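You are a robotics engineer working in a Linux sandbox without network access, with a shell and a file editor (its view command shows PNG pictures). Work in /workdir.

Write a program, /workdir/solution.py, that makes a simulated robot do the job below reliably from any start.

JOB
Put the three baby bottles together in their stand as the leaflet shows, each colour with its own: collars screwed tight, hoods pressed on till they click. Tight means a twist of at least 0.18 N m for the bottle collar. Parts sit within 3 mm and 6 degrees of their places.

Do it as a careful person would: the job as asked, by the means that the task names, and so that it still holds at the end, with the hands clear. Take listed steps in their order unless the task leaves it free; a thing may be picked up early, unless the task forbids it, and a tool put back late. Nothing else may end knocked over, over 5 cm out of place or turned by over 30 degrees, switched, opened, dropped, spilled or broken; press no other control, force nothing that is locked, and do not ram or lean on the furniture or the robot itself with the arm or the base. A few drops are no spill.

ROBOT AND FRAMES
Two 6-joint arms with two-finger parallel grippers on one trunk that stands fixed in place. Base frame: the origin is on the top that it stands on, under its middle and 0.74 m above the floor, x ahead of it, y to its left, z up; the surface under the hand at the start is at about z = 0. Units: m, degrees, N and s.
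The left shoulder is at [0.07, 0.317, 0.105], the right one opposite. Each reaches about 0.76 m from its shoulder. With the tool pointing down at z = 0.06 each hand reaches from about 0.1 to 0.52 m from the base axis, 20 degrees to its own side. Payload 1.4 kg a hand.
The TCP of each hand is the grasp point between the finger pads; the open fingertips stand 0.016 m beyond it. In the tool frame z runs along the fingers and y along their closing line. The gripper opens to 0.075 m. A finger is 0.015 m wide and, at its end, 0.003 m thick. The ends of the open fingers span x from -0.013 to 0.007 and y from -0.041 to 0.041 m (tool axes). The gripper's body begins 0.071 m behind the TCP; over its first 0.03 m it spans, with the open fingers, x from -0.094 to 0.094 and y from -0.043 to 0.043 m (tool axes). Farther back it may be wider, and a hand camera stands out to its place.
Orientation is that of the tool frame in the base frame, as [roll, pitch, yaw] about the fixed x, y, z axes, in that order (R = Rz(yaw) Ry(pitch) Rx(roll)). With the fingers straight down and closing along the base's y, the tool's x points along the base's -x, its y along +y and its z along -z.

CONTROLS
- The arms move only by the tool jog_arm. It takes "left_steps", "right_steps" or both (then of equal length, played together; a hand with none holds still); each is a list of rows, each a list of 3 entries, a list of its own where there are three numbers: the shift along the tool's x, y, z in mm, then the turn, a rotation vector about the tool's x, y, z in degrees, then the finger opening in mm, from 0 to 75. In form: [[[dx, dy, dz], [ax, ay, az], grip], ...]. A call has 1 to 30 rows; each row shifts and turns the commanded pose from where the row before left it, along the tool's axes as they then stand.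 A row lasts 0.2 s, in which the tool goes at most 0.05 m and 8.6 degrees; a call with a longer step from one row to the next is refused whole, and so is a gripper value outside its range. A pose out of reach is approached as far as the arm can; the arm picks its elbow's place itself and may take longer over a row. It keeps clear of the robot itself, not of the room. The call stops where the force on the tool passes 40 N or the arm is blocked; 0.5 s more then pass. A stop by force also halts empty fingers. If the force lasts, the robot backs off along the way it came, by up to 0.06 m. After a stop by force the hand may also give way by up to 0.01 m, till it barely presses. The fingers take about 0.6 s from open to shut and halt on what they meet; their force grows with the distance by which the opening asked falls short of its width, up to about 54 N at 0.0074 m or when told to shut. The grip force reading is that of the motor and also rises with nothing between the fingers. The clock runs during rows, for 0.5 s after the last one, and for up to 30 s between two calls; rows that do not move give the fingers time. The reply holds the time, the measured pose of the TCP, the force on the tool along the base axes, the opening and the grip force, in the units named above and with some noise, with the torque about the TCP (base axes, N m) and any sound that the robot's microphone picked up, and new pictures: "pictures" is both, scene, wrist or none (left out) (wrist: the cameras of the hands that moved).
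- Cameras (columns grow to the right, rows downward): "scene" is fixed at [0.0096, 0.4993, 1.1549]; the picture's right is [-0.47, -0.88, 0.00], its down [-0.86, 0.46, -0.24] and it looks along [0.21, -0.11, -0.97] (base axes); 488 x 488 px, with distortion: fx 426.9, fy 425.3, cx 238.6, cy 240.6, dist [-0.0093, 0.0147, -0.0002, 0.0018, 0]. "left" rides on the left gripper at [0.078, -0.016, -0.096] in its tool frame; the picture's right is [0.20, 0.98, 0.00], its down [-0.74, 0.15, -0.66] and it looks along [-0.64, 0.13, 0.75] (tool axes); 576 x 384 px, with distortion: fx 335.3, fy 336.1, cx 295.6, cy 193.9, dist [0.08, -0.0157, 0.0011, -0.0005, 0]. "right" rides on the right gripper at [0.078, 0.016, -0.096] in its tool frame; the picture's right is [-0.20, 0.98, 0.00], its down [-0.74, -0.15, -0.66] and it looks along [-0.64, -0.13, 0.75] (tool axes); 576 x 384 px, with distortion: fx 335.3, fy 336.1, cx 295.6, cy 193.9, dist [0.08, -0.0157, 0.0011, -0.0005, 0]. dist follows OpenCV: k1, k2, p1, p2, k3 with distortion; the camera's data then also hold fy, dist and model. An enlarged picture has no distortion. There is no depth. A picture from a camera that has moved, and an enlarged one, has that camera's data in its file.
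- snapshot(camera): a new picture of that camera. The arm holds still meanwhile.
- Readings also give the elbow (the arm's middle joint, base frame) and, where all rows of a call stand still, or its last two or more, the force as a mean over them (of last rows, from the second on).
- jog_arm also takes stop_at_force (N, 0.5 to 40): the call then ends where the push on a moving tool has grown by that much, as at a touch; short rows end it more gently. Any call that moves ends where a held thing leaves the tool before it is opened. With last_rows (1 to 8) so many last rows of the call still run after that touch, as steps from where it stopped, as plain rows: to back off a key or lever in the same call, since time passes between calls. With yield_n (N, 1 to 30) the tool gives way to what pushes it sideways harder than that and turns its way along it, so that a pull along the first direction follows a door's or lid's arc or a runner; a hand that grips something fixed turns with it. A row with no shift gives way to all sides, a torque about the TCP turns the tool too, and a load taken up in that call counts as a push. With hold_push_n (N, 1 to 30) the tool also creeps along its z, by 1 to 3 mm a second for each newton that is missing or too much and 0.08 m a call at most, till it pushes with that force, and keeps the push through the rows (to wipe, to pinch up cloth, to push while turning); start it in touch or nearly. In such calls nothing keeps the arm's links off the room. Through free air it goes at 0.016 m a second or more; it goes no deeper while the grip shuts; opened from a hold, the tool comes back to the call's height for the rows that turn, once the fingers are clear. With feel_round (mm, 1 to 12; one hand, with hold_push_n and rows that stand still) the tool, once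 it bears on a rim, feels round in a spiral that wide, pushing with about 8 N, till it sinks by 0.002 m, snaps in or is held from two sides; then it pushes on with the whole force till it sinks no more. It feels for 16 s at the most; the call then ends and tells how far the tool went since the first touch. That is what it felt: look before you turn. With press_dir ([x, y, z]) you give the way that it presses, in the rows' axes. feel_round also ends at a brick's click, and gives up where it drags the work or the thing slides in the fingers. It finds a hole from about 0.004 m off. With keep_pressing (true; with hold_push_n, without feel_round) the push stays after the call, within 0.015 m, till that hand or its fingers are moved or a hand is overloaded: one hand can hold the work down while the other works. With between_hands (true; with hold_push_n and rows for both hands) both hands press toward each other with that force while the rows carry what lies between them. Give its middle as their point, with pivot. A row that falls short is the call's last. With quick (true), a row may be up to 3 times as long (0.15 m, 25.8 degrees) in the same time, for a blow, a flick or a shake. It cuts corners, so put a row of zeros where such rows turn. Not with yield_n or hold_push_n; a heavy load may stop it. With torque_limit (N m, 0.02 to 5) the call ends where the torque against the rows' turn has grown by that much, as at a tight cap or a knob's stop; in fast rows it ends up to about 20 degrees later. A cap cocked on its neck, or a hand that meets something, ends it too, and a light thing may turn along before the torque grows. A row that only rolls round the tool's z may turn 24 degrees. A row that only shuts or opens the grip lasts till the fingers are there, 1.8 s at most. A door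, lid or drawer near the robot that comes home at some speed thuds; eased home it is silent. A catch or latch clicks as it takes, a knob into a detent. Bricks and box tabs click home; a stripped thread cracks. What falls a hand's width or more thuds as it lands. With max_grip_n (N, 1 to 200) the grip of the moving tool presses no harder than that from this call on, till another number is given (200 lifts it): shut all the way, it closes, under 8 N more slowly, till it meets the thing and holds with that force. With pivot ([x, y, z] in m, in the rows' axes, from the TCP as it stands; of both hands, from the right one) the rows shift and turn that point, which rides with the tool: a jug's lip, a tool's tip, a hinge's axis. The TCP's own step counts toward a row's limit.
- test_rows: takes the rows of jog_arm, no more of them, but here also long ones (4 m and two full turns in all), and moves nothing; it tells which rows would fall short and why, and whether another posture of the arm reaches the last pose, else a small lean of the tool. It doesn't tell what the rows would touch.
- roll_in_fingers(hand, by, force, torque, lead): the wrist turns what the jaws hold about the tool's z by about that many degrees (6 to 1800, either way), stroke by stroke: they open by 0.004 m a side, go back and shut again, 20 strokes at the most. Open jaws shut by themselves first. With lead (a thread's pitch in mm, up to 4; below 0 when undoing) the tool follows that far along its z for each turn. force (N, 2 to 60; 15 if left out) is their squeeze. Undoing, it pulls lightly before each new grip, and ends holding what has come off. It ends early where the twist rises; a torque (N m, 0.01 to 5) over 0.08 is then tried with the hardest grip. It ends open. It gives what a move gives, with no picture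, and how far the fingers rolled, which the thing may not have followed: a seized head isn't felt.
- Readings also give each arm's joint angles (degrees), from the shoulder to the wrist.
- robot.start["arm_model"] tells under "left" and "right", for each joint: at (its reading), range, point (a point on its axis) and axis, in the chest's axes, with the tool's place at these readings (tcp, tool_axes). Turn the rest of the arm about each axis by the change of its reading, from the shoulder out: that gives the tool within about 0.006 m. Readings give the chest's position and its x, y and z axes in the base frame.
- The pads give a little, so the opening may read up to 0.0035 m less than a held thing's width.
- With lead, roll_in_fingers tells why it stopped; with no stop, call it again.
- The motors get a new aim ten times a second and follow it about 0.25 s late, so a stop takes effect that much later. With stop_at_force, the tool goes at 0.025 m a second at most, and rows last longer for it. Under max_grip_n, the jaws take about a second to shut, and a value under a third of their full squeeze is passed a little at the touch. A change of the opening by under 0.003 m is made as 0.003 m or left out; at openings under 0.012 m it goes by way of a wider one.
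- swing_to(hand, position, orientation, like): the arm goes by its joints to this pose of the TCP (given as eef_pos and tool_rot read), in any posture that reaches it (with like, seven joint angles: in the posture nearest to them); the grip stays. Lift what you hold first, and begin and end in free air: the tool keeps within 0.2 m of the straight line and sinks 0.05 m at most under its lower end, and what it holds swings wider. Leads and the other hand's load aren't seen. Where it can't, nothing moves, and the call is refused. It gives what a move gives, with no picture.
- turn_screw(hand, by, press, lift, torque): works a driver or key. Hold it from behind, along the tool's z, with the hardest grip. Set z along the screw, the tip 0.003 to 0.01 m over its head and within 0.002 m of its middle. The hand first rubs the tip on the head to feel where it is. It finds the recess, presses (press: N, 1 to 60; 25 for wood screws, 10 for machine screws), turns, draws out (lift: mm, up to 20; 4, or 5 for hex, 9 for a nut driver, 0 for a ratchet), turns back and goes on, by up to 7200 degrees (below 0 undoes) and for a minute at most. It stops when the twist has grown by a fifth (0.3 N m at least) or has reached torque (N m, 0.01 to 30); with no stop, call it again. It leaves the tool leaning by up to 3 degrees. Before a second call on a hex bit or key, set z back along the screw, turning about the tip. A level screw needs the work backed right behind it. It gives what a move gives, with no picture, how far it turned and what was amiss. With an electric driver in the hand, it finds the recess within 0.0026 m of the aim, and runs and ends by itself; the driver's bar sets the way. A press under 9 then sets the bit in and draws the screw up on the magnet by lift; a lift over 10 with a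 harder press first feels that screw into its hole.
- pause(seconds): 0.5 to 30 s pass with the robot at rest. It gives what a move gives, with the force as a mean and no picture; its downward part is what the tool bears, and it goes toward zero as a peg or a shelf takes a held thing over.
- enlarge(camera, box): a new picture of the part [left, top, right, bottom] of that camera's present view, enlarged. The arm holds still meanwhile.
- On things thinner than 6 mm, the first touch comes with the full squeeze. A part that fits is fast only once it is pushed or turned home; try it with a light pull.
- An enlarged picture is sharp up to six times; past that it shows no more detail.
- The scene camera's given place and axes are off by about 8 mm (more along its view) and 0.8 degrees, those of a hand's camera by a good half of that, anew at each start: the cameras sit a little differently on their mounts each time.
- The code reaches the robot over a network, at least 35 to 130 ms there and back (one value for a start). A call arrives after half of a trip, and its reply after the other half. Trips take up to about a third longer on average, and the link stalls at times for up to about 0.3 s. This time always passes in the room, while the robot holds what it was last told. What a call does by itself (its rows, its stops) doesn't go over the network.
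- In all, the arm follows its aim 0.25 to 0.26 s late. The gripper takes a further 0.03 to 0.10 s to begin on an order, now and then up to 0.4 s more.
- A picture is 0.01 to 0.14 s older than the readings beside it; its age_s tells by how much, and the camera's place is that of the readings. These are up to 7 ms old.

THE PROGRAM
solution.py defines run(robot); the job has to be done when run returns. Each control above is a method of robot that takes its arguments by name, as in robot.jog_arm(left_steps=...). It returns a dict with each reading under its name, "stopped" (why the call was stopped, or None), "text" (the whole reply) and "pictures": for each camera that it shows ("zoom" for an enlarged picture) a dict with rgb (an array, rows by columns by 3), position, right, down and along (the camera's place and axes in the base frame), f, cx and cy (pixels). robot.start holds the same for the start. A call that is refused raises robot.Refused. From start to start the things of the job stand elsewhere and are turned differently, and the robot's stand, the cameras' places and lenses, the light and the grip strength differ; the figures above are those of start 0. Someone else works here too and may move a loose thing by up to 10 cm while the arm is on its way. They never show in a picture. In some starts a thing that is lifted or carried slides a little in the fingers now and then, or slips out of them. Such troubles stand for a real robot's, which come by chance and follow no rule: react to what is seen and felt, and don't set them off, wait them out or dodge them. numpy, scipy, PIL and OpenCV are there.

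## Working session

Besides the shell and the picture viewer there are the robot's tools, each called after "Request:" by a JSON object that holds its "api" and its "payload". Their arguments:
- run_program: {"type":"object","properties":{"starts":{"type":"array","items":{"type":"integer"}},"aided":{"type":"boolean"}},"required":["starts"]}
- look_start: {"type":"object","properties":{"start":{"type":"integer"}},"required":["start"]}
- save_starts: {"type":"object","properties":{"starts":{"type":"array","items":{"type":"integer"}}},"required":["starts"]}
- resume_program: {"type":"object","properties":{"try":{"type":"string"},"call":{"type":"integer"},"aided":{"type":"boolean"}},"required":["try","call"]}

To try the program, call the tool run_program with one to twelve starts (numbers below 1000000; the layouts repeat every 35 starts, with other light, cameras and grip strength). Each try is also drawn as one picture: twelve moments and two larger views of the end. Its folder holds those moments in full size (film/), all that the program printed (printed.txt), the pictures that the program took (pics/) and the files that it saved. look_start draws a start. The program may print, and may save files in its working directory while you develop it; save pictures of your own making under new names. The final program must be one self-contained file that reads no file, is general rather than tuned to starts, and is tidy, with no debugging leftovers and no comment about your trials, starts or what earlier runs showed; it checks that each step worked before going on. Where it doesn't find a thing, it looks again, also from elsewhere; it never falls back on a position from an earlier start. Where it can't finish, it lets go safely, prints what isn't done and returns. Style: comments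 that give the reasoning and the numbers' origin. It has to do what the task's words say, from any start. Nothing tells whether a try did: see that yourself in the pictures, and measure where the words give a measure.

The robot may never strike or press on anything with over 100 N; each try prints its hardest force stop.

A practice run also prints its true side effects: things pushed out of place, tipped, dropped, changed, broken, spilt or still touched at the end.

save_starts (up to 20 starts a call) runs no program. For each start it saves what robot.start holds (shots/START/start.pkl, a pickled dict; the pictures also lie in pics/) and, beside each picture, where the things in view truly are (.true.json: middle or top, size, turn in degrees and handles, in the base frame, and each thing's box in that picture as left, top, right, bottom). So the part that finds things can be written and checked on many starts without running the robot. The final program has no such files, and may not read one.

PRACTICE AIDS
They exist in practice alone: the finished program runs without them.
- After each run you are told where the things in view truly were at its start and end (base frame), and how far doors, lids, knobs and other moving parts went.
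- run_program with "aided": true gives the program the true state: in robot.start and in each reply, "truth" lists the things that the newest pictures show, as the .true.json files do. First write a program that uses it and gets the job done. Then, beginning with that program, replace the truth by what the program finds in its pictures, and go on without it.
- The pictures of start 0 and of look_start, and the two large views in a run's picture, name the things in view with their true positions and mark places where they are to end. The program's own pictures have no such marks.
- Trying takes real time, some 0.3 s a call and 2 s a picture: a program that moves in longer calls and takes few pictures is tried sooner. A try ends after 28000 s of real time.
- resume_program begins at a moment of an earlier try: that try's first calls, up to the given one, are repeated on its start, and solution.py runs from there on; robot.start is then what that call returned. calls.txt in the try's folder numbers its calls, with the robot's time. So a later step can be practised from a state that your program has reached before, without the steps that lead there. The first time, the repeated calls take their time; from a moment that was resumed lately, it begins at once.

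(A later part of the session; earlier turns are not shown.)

```bash
cd /workdir; sed -n 1,320p src/60_job.py
```

```text
# ------------------------------------------------------------------------------ the job

# The leaflet's order. A stack is a ring and what stands in it.
PARTS = ("bottle", "vent", "teat", "collar", "hood")
PITCH, TIGHT = .003, .0975                          # the thread's pitch, and the tight collar's foot over the bottle's
BULB, PINCH = .0122, .0095                          # a teat's bulb, and the opening asked to hold it with some 10 N
ATTEMPTS = 8                                        # for each part in one round; a change of grip counts as one


def base_of(stack, kind):
    return stack[0] if kind == "bottle" else stack[:2][-1]


def seat_of(stack, kind):
    """Where the foot of a part belongs. The parts of a stack are tied in the filter, so the top
    one, which was seen last, tells as well as any."""
    return np.r_[stack[-1].place[:2], base_of(stack, kind).place[2] + HANDLING[kind].seat]


class Planner(Scout):
    """Chooses arms and grips."""

    def seating(self, arm, grip, stack):
        """The ease of putting a part in its seat with this grip, and the tool's axes for it."""
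        how, lean = HANDLING[grip.kind], lean_of(grip)
        if not how.leans[0] - 10 < lean < how.leans[1] + 10 or height_of(grip) < how.heights[0] - .03:
            return 0, None
        score, R = ease(arm, self.room(arm, stack), grip, (seat_of(stack, grip.kind) + how.drop * UP)[None],
                        UP[None], how.clear - how.drop)
        outside = max(how.leans[0] - lean, lean - how.leans[1], 0)
        return score.max() * (1 - abs(abs(lean) - how.best) / 200 - .2 * (lean < 0) - outside / 25), R[0, score.argmax()]

    def relays(self, part, stack):
        """Poses on bare wood in which the part could be put down to be gripped anew, and how
        easily it would get to its seat from each."""
        long = part.kind in ("bottle", "vent")
        spots = np.array([np.r_[spot, 0] for spot in self.table.spots(.06 if long else .04)]).reshape(-1, 3)
        others = np.array([t.middle() for t in self.world.things if t is not part and not t.holder])
        reach = norm(spots[:, None] - list(BASE.values()), axis=-1).min(1)
        spots = spots[(reach > .17) & (reach < .5) & (spots[:, 0] > .14) & (spots[:, 0] < self.leaflet[0] - .08)
                      & (spots[:, 1] > self.wall + .2) & (norm(spots[:, None, :2] - others[:, :2], axis=-1).min(1) > .1)]
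        if not len(spots):
            raise Trouble("no free place on the table")
        chosen = [spots[norm(spots - stack[0].place, axis=1).argmin()]]
        while len(chosen) < min(len(spots), 12):    # spread out, but near the stand for choice
            apart = norm(spots[:, None] - chosen, axis=-1).min(1)
            chosen.append(spots[np.argmax(apart / (.15 + norm(spots - stack[0].place, axis=1)) ** 2)])
        # On its side a part may roll. Let go at a tilt, it rights itself: this keeps within three
        # quarters of the angle at which its middle would be over its foot's edge. A vent can't
        # stand, and let go with its tube a little raised it drops onto its side.
        axes = tilted(LYING.get(part.kind, 90), 16)
        if part.kind == "vent":
            axes, ends = axes + tilted(105, 16), np.arange(32) % 16
        else:
            for tilt in range(0, {"bottle": 15, "hood": 45}.get(part.kind, 60), 15):
                axes += tilted(tilt, 12 if tilt else 1)
            ends = np.minimum(np.arange(len(axes)), 16)                 # the pose in which each comes to rest
        poses = [Thing(part.kind, part.colour, 0 * UP, axis) for axis in axes]
        places = np.array(chosen)[:, None] - [pose.middle() * [1, 1, 0] + pose.lowest()[2] * UP for pose in poses]
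        axes = np.broadcast_to(axes, places.shape)
        resting = [x[:, :ends.max() + 1].reshape(-1, 3) for x in (places, axes)]
        # From a pose that leads nowhere it is at least within easy reach for another change of grip.
        onward = .14 - .1 * norm(resting[0] - [.3, stack[0].place[1], 0], axis=1) + .02 * resting[1][:, 2]
        for arm in self.arms:
            for grip in (grip_on(part, lean) for lean in range(-65, 66, 10)):
                final = self.seating(arm, grip, stack)[0]
                if final > FEASIBLE:
                    score = ease(arm, self.room(arm, [part]), grip, *resting, LIFT)[0].max(1)
                    onward = np.maximum(onward, np.minimum(score, final))
        onward = onward.reshape(len(chosen), -1)[:, ends]
        onward *= np.interp(axes[..., 2], *(([-.25, 0], [.4, 1]) if long else ([0, .7, .97, 1], [.3, .5, .7, 1])))
        return places.reshape(-1, 3), axes.reshape(-1, 3), onward.ravel()

    def relay(self, arm, grip, part, relays):
        """The best of these poses for a grip: its worth, place, axis and the tool's axes."""
        places, axes, onward = relays
        score, R = ease(arm, self.room(arm, [part]), grip, places, axes, LIFT)
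        worth = np.minimum(score, onward[:, None] + .1 * score * onward[:, None]) * (score > FEASIBLE)
        i, j = np.unravel_index(worth.argmax(), worth.shape)
        return worth[i, j], places[i], axes[i], R[i, j]

    def choose_grip(self, part, stack):
        """The arm, grip and tool's axes that take the part to its seat, or else to a relay; None if none do."""
        picks = []
        for arm in self.arms:
            room = self.room(arm, [part])
            for rank, height in enumerate(HANDLING[part.kind].heights):
                for grip in (grip_on(part, lean, height) for lean in range(-145, 146, 5)):
                    score, R = ease(arm, room, grip, part.place[None], part.axis[None], LIFT)
                    if score.max() > FEASIBLE:
                        picks.append((score.max() * .8 ** rank, arm, grip, R[0, score.argmax()]))
        picks.sort(key=lambda pick: -pick[0])

        def both(first, second):
            return (min(first, second) + .1 * (first + second)) * (second > 0)

        finals = [self.seating(arm, grip, stack)[0] for _, arm, grip, _ in picks]
        worths = [both(pick[0], final * (final > FEASIBLE + .05)) for pick, final in zip(picks, finals)]
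        if picks and max(worths) < .5:
            relays, tried = self.relays(part, stack), set()
            for i, (score, arm, grip, _) in enumerate(picks):
                sort = arm, round(lean_of(grip) / 15), round(height_of(grip), 2)
                if sort not in tried and (len(tried) < 16 or max(worths) <= 0):
                    tried.add(sort)
                    worths[i] = max(worths[i], .6 * both(score, self.relay(arm, grip, part, relays)[0]))
        return picks[np.argmax(worths)][1:] if max(worths, default=0) > 0 else None

    def choose_push(self, part):
        """The arm, the tool's axes, and the start and end of a push with the shut fingertips that
        takes a part a few centimetres toward more room and easier reach. Pushes are drawn at random."""
        n = 4000
        way, heading, roll = about(2, CHANCE.uniform(0, 2 * np.pi, (3, n)))
        way, R = way[..., 0], heading @ about(1, np.pi - CHANCE.uniform(0, rad(50), n)) @ roll
        middle = np.r_[part.middle()[:2], max(part.lowest()[2], 0) + .012]
        starts = middle - CHANCE.uniform(.025, .08, (n, 1)) * way - R @ TIPS
        ends = middle + .02 * way - R @ TIPS
        own = part_balls(part)
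        tracks = own[:, :3] + np.array([0, .015, .03, .045])[:, None, None, None] * way[:, None]
        choices = []
        for arm in self.arms:
            room, rest, balls = self.room(arm), self.room(arm, [part]), hand_balls(arm.side, 0)
            q = inverse(arm.foot(), np.array([starts + LIFT * upward(R), starts, ends]), R)
            for i in np.nonzero((arm.leeway(q).min(0) > .08) & (abs(R[:, 2, 1]) < .5))[0][:300]:
                free = min(*room.gap_at(arm.foot(), q[:2, i], balls), *rest.gap_at(arm.foot(), q[2:, i], balls))
                gaps = rest.gap(tracks[:, i], own[:, 3])
                if free > .005 and gaps.min() > min(gaps[0], 0) - .002:
                    # The hands reach best about 0.33 m from their feet.
                    far = abs(norm(tracks[-1, i, 0] - list(BASE.values()), axis=1).min() - .33)
                    choices.append((gaps[-1] + min(free, .01) - .6 * far - .2 * norm(ends[i] - starts[i]),
                                    arm, R[i], starts[i], ends[i]))
        if not choices:
            raise Trouble(f"no grip on the {part}, and no way to push it")
        return max(choices, key=lambda choice: choice[0])[1:]

    def choose_stroke(self, stack):
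        """The arm and grip with the widest free swing round the collar: also the azimuths of its
        start and end, and one between them at which the hand can come down."""
        collar, choices = stack[-1], []
        places = stack[1].place + np.outer([HANDLING["collar"].seat, TIGHT], UP)
        for arm in self.arms:
            room = self.room(arm, stack)
            for lean in range(10, 45, 5):
                grip = grip_on(collar, lean)
                free = ease(arm, room, grip, places, np.array([UP, UP]), 0, OPEN)[0].min(0) > .35
                way_in = ease(arm, room, grip, places[:1], UP[None], LIFT, OPEN)[0][0]
                for i in np.nonzero(free & (way_in > FEASIBLE))[0]:
                    ahead, back = (min(np.cumprod(np.roll(free, -i)[:0:-1][::way]).sum(), 8) for way in (-1, 1))
                    choices.append((ahead + back + 4 * way_in[i] - lean / 10 + 2 * (arm is self.busy),
                                    arm, grip, AZIMUTHS[i] + rad(10) * np.array([ahead, 0, -back])))
        if not choices:
            raise Trouble(f"no room to turn the {collar}")
        return max(choices, key=lambda choice: choice[0])[1:]


class Job(Planner):
    def __init__(self, robot):
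        super().__init__(robot)
        self.fast = set()                           # collars that are tight and hoods that have clicked
        self.attempts = Counter()                   # by colour and stage
        self.serving = None                         # the colour that is being worked on

    # -------------------------------------------------------------------------- picking and placing

    def hover(self, arm, p, R, rise, extra=.02):
        """Go to `rise` above a pose, or somewhat higher if the arm reaches."""
        q = inverse(arm.foot(), p + np.linspace(rise, rise + extra, 5)[:, None] * upward(R), R)
        good = (arm.leeway(q) > .05) & (self.room(arm).gap_at(arm.foot(), np.nan_to_num(q), arm.balls()) > .005)
        if arm.leeway(q[:1]) < 0:
            raise Trouble(f"the {arm.side} arm does not reach")
        arm.goal = q[0]
        self.go(arm, q[np.nonzero(good)[0].max(initial=0)])

    def lift(self, arm, rise):
        """Rise by as much of this as the arm can."""
        p, R = arm.pose()
        lifts = np.arange(.005, rise + .001, .005)
        reached = np.cumprod(arm.leeway(inverse(arm.foot(), p + lifts[:, None] * upward(R), R)) > .015).sum()
        if reached:
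            arm.expect(arm.slide(p + lifts[reached - 1] * upward(R), R))
            arm.rebase()

    def lower(self, arm, p, R, step, force):
        """Go down to a pose, or to a touch; returns how far short that is. The joints' friction can
        feel like a touch, but only once."""
        for _ in range(2):
            through = arm.slide(p, R, step, stop_at_force=force)
            short = (arm.pose()[0] - p)[2]
            if short < (.004 if through else .002):
                break
            arm.expect(through or "row's line" in arm.halt)
        return short

    def holds(self, arm, grip):
        # The pads give by up to 3.5 mm. Empty jaws go to the opening asked and rest there with no force.
        return -.006 < arm.opening - width_of(grip) < .004 and arm.reading("gripper_force") > 2

    def pick(self, part, arm, grip, R):
        arm.grip, ground = width_of(grip) + SPARE, 0

        def pose():
            p, R_now = tool_for(grip, part.place, part.axis, R)
            # Of slanting jaws the lower one has to touch first: the upper one would roll the part out.
            p = p + .006 * R_now[2, 1] * R_now[:, 1]
            dig = max(part.lowest()[2] + .001 + lowest_finger(R_now, arm.grip), ground) - p[2]
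            # The fingertips reach 9 mm beyond the middle of the pads: any higher, they would miss the axis.
            if dig > .0095:
                raise Trouble(f"the fingers do not get down round the {part}")
            return p + max(dig, 0) * upward(R_now), R_now

        def check(may_be_dark):
            for _ in range(3):
                before = part.middle()
                if self.look(arm).get(part) == 0 and not may_be_dark or part not in self.world.things:
                    arm.goal = None
                    raise Trouble(f"the {part} is no longer where it was")
                if norm(part.middle() - before) < .005:
                    break

        self.hover(arm, *pose(), LIFT)
        check(False)
        p, R = pose()
        arm.settle(p + (LIFT - .01) * upward(R), R, .002, 2)
        self.lower(arm, p, R, .012, 12)
        touched = bool(arm.halt)                    # the table or a board, whose friction would keep the jaws open
        check(True)                                 # it now lies in the hand's shadow
        ground = (arm.pose()[0][2] + .001) * touched
        arm.settle(*pose(), .0012, 2)
        arm.set_grip(PINCH * (part.kind == "teat"), HANDLING[part.kind].force)
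        if not self.holds(arm, grip):
            raise Trouble(f"the grip on the {part} failed at {1000 * arm.opening:.0f} mm")
        # The jaws have centred it and turned it square to themselves. A teat's bulb gives, and all of it with it.
        held, height = part.within(*arm.pose()), height_of(grip)
        axis = unit(held.axis * [1, 0, 1])
        dent = np.sqrt(np.clip(1 - arm.opening / BULB, .01, .3)) * (part.kind == "teat")
        arm.gripped = Thing(part.kind, part.colour, held.at(height) * [1, 0, 1] - height * axis, axis, np.array([0, dent, 0]))
        arm.load = part
        self.world.renew(part, arm.gripped, .002, rad(4), arm)
        if part.colour in COLOURS:                  # there is only one of it
            for twin in self.best(part.colour, part.kind):
                if twin is not part:
                    self.world.remove(twin)
        self.lift(arm, LIFT + .02)
        self.watch(arm)

    def watch(self, arm, stack=()):
        """Look at the held part, which may have slid in the fingers, and at the stack below it. All
        pictures show the part alike and share their errors, so each starts from the grip as taken."""
        part = arm.load
        for shift, tilt in ((.0015, 4), (.006, 12)):
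            if not self.holds(arm, arm.gripped):
                raise Trouble(f"the {part} has slipped")
            self.world.renew(part, arm.gripped, np.array([shift, .0007, shift]), rad(tilt), arm)
            shown = self.look(arm)
            if shown.get(part) != 0:
                break
        if tilt > 4 and (shown.get(part) or 0) > .7:
            arm.gripped = copy(part)
        if stack and shown.get(part) == 0:
            raise Trouble(f"the {part} does not lie in the fingers as it did")
        if stack and stack[-1].credit < 0 and not shown.get(stack[-1]):
            raise Trouble(f"the {stack[-1]} is no longer where it was")

    def release(self, arm, place, axis):
        """The held part is expected to come to rest like this."""
        part, arm.load = arm.load, None
        self.world.renew(part, Thing(part.kind, part.colour, place, axis), .003, rad(6))
        part.credit, part.best, part.sense = 1.9 * SURE, 0, .15

    def let_go(self, arm, place, axis, rise):
        self.release(arm, place, axis)
        arm.set_grip(width_of(arm.gripped) + SPARE)
        self.lift(arm, rise)

    def set_down(self, arm, stack):
        part = arm.load
        worth, place, axis, R = self.relay(arm, part, part, self.relays(part, stack))
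        if worth <= 0:
            raise Trouble(f"no place to put the {part} down")
        self.hover(arm, *tool_for(part, place, axis, R), LIFT)
        self.watch(arm)
        p, R = tool_for(part, place, axis, R)
        p[2] = max(p[2], lowest_finger(R, arm.opening + SPARE) + .002)
        arm.settle(p + .012 * UP, R, .0015, 3)
        self.lower(arm, p - .0015 * UP, R, .004, 6)
        down = part.carried(*arm.pose())
        if axis[2] < .9:
            self.world.dropped.add((part.colour, part.kind))
        if axis[2] > .5:
            down.place[2], down.axis = down.lowest()[2], UP
        self.let_go(arm, down.place, down.axis, LIFT + .02)
        self.look(arm)

    def nudge(self, part):
        arm, R, start, end = self.choose_push(part)
        arm.set_grip(0, 10)
        self.hover(arm, start, R, LIFT)
        if self.lower(arm, start, R, .012, 8) < .005:
            arm.slide(end, R, .006, stop_at_force=8)
        self.world.dropped.add((part.colour, part.kind))
        self.world.lose(part)
        self.lift(arm, LIFT + .02)

    def put(self, arm, stack, R):
        """Lower the held part into its seat, steering by pictures that show both."""
        part, how = arm.load, HANDLING[arm.load.kind]

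        def pose(rise):
            return tool_for(part, seat_of(stack, part.kind) + rise * UP, UP, R)

        def line_up(rise, within):
            for _ in range(4):
                self.watch(arm, stack)
                held = part.carried(*arm.pose())
                off = held.place - seat_of(stack, part.kind) - rise * UP
                if norm(off[:2]) < within and abs(off[2]) < .003 and angle_between(held.axis, UP) < rad(2):
                    break
                arm.settle(*pose(rise), .8 * within, 3)
```

```bash
cd /workdir; sed -n 321,620p src/60_job.py
```

```text
        self.hover(arm, *pose(0), how.clear)
        line_up(how.clear, .0025)
        for _ in range(3):
            arm.settle(*pose(how.entry + .004), .0015, 2)
            line_up(how.entry + .004, .001 if part.kind in ("collar", "hood", "teat") else .0014)
            short = self.lower(arm, *pose(how.drop), .004, 8) + min(how.drop, 0)
            if short < .004:
                return self.let_go(arm, seat_of(stack, part.kind), UP, max(how.clear, LIFT) + .015)
            self.world.shake(stack[1:] or stack, np.array([.001, .001, 0]) * (len(stack) > 1))
            self.lift(arm, how.entry + .006 - short)
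        raise Trouble(f"the {part} does not go in")

    def sits(self, part, stack):
        """Whether the part is upright on the stack's axis at the height of its seat."""
        # A hood rests a little high till it is pressed.
        height, sunk = HANDLING[part.kind].seat + .002 * (part.kind == "hood"), .004 if part.kind == "hood" else .003
        if len(stack) > 1:
            self.world.shake(stack[1:], np.array([.0008, .0008, 0]))
        for attempt in range(4):
            shown = self.inspect(part) if attempt or not self.busy else self.look(self.busy)
            if part not in self.world.things:
                return False
            if shown.get(part) == 0 and attempt:
                self.world.shake([part], .003, rad(8))
            elif shown.get(part):
                off = part.middle() - base_of(stack, part.kind).at(height + MIDDLE[part.kind])
                # The task allows 3 mm and 6 degrees; a single look has to show it well within that.
                misfit = max(norm(off[:2]) / .003, abs(off[2]) / sunk, angle_between(part.axis, UP) / rad(6))
                if misfit < (.65 if attempt == 0 else 1):
                    return True
                if attempt > 1:
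                    break
        return False

    def add_part(self, stack):
        """Take the stack's next part one stage on: to its seat, or to where it can be gripped better."""
        kind = PARTS[len(stack) - 1]
        colour = {"vent": "blue", "teat": "beige"}.get(kind, stack[0].colour)
        attempts = self.attempts[stack[0].colour, len(stack)]

        def on_top():
            return next((t for t in self.best(colour, kind) if norm(t.place - seat_of(stack, kind)) < .035), None)

        def accept(part):
            if not part or not self.sits(part, stack):
                return False
            self.world.tie(part, base_of(stack, kind), HANDLING[kind].seat,
                           [.001, .001, .003 if kind in ("collar", "hood") else .0004], rad(.7))
            part.seated = True
            stack.append(part)
            print(f"{part} placed")
            return True

        carried_over = self.busy and self.busy.load
        if not carried_over:
            if accept(on_top()):
                return
            part = on_top() or self.find(colour, kind, attempts)
            choice = self.choose_grip(part, stack)
            if not choice:                          # perched in its seat, or wedged against something
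                return self.push_down(part, stack, [7]) if part is on_top() else self.nudge(part)
            self.pick(part, *choice)
        arm, part = self.busy, self.busy.load
        score, R = self.seating(arm, part, stack)
        # After trouble with a part in the hand, a new grip is tried every other time.
        if part.kind != kind or score < FEASIBLE or carried_over and attempts % 2 == 0:
            return self.set_down(arm, stack)
        arm.heard = ""
        self.put(arm, stack, R)
        if kind == "hood" and "snap" in arm.heard:
            self.fast.add(part)
        if not accept(part):
            raise Trouble(f"the {part} does not sit in its place")

    # -------------------------------------------------------------------------- screwing and pressing

    def screw(self, stack):
        """Turn the collar on in strokes. The bottle spins freely in its ring and is held only by the
        friction under its foot, about 0.02 N m for each newton of push: so the push is the clutch."""
        bottle, collar = stack[1], stack[-1]
        arm, grip, (start, way_in, end) = self.choose_stroke(stack)

        def poses(a, b):
            R = about(2, np.linspace(a, b, int(abs(b - a) / rad(7)) + 2)[1:]) @ swing(grip.axis, UP)
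            return collar.place - R @ grip.place, R

        def pose(a):
            return [x[-1] for x in poses(a, a)]

        def swing_round(a, b):
            arm.expect(arm.play(arm.motors_for(inverse(arm.foot(), *poses(a, b))), rest=1))

        arm.grip = OPEN
        self.hover(arm, *pose(way_in), LIFT, .01)
        self.look(arm)
        arm.expect(arm.slide(*pose(way_in), .012))
        azimuth, turned, since_down, stops = way_in, 0, 0, 0
        while True:
            swing_round(azimuth, start)
            azimuth = start
            self.world.shake([collar], np.array([0, 0, .001]))
            self.world.shake(stack[1:], np.array([.0005, .0005, 0]))
            self.look(arm)
            # The collar comes down by 7 mm in all. One that jams high up is cocked on its thread.
            high = collar.place[2] - bottle.place[2] - TIGHT
            down = high < .0025
            since_down *= down
            if down and stops >= 2 or since_down > rad(900) or turned > rad(2200) or stops >= 5:
                break
            arm.settle(*pose(start), .0012, 2)
            arm.set_grip(0, 32)
            if not self.holds(arm, grip):
                raise Trouble(f"the grip on the {collar} failed")
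            p, R = poses(start, end)
            p[:, 2] = arm.pose()[0][2] - np.linspace(0, PITCH * (start - end) / (2 * np.pi), len(p))
            q = np.array([arm.posture(), *inverse(arm.foot(), p, R)])
            pushing = arm.motors_for(q) + arm.yielding(q, PADS, 18 if since_down < rad(450) else 25)
            arm.play([(arm.aim + pushing[0]) / 2, pushing[0]], rest=1)
            through = arm.play(pushing[1:], rest=1, torque_limit=.25)
            stroke = max(-turn_of(arm.pose()[1] @ pose(start)[1].T)[2], 0)
            azimuth, turned, since_down = start - stroke, turned + stroke, since_down + stroke
            stops = stops + 1 if "torque" in arm.halt else 0
            if through:
                arm.play([arm.motors_for(q[-1])], rest=0)
            arm.set_grip(OPEN)
        swing_round(azimuth, way_in)
        self.lift(arm, LIFT + .015)
        if not (down and stops >= 2):
            raise Trouble(f"the {collar} does not get tight")
        self.fast.add(collar)
        print(f"{collar} tight")

    def push_down(self, part, stack, forces):
        """Press on a part's top with shut fingertips, so that no hard grip has to carry the push.
        The forces are tried in turn till it clicks."""
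        top, choices = BULK[part.kind][-1][2] / 1000, []
        for arm in self.arms:
            for lean in range(15, 50, 5):
                grip = grip_on(part, lean, top, TIPS)
                score, R = ease(arm, self.room(arm, [*stack, part]), grip, (part.at(top) - top * UP)[None], UP[None], .015, 0)
                choices.append((score.max() - lean / 200 + .2 * (arm is self.busy), arm, R[0, score.argmax()]))
        _, arm, R = max(choices, key=lambda choice: choice[0])
        self.hover(arm, part.at(top) - R @ TIPS, R, .015, .01)
        self.look(arm)
        arm.set_grip(0, 10)
        p = part.at(top) - R @ TIPS
        arm.settle(p + .004 * UP, R, .001, 3)
        arm.heard = ""
        arm.slide(p - .001 * UP, R, .004)
        for force in forces:
            q = inverse(arm.foot(), np.r_[p[:2], arm.pose()[0][2]], R)
            through = arm.play([arm.motors_for(q) + arm.yielding(q, TIPS, force)], rest=3)
            if "snap" in arm.heard or not through:
                break
        arm.play([arm.motors_for(q)], rest=0)
        if "snap" in arm.heard:
            self.fast.add(part)
        self.lift(arm, .025)
        arm.set_grip(OPEN)
        if part in self.world.things:
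            self.world.shake([part], np.array([.0005, .0005, .002]), 0 if part.seated else rad(6))

    def press(self, stack):
        hood = stack[-1]
        self.push_down(hood, stack, (7, 13, 19, 25, 30, 34))        # push fits take 5 to about 25 N
        if hood not in self.fast:
            raise Trouble(f"the {hood} did not click")
        print(f"{hood} clicked")

    # -------------------------------------------------------------------------- the whole

    def recover(self, trouble):
        """After any trouble: note a lost part, open an empty hand and get it out of the thick."""
        print(f"trouble: {trouble}")
        for arm in self.arms:
            arm.shunned += [] if arm.goal is None else [arm.goal]
            arm.goal = None
        arm = self.busy
        if not arm:
            return
        arm.play([arm.motors])
        if arm.load and not self.holds(arm, arm.gripped):
            part = arm.load
            self.world.dropped.add((part.colour, part.kind))
            seat = seat_of(self.stacks[self.serving], part.kind)
            if norm((part.carried(*arm.pose()).place - seat)[:2]) < .015:
                self.release(arm, seat, UP)         # it may have fallen into its place
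            else:
                self.world.lose(part)
                arm.load = None
        if not arm.load and arm.grip <= PINCH:
            arm.set_grip(min(arm.opening + SPARE, OPEN))
        if self.room(arm).gap_at(arm.foot(), arm.posture()[None], arm.balls()) < .02:
            self.back_out(arm)

    def back_out(self, arm):
        """Rise out of the thick. If the robot's guard or a joint's end bars the straight way up, rise
        in small steps that lean at random, and come no nearer to anything."""
        goal = arm.pose()[0][2] + LIFT - .01
        with suppress(Trouble):
            self.lift(arm, LIFT)
        for _ in range(12):
            (p, R), room = arm.pose(), self.room(arm)
            if p[2] > goal:
                return
            places = p + CHANCE.normal([0, 0, .012], [.005, .005, .003], (100, 3))
            q = inverse(arm.foot(), places, turn(CHANCE.normal(0, rad(4), (100, 3))) @ R)
            q = np.array([arm.posture(), *q[arm.leeway(q) > .015]])
            gaps = room.gap_at(arm.foot(), q, arm.balls())
            steps = q[1:][gaps[1:] > min(gaps[0], .01) - .001]
            if not len(steps):
                return
            with suppress(Trouble):
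                arm.follow(steps[:1])

    def stage(self, stack):
        """From 1 for the bare ring to 6; a half less while the collar or the hood is loose."""
        return len(stack) - .5 * (stack[-1].kind in ("collar", "hood") and stack[-1] not in self.fast)

    def open_steps(self):
        """The stage, the attempts so far and the colour of each stack that can still be worked on."""
        steps = []
        for colour, stack in self.stacks.items():
            top = stack[-1]
            if top.credit < 0 and top.kind not in ("ring", "collar") and top not in self.fast:
                stack.pop()                         # missed in several pictures: it is checked anew
                top.seated, top.credit = False, 1.9 * SURE
            stage = self.stage(stack)
            if stage < 6 and self.attempts[colour, stage] < ATTEMPTS:
                steps.append((stage, self.attempts[colour, stage], colour))
        return steps

    def assemble(self):
        """Do each of the leaflet's steps for all three bottles before the next."""
        self.attempts.clear()
        while True:
            steps = self.open_steps()
            if self.busy and self.busy.load:        # the part in the hand comes first
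                steps = [step for step in steps if step[2] == self.serving]
                if not steps:
                    self.empty_hand()
                    continue
            if not steps:
                return
            stage, _, self.serving = min(steps)
            try:
                {4.5: self.screw, 5.5: self.press}.get(stage, self.add_part)(self.stacks[self.serving])
            except Trouble as trouble:
                self.recover(trouble)
            self.attempts[self.serving, stage] += 1
            for arm in self.arms:
                arm.goal = None

    def empty_hand(self):
        """Put down a part that can't be fitted; as a last resort, on whatever is below it."""
        arm = self.busy
        for _ in range(3):
            try:
                if arm.load:
                    self.set_down(arm, self.stacks[self.serving])
            except Trouble as trouble:
                self.recover(trouble)
        if arm.load:
            p, R = arm.pose()
            with suppress(Trouble):
                self.lower(arm, p - arm.load.carried(p, R).lowest()[2] * UP, R, .01, 6)
            down = arm.load.carried(*arm.pose())
            with suppress(Trouble):
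                self.let_go(arm, down.place, down.axis, LIFT)

    def report(self):
        for colour in COLOURS:
            stage = self.stage(self.stacks[colour]) if self.stacks else 1
            step = {4.5: "tightening the collar", 5.5: "pressing the hood on"}.get(stage)
            print(f"{colour} bottle done" if stage == 6 else
                  f"not done: the {colour} bottle, from {step or 'fitting the ' + PARTS[int(stage) - 1]} on")


def run(robot):
    job = Job(robot)
    try:
        job.survey()
        for _ in range(3):                          # what was in the way in one round may be gone in the next
            job.assemble()
    except Trouble as trouble:
        job.recover(trouble)
    with suppress(Trouble):
        job.park()
    job.report()
```

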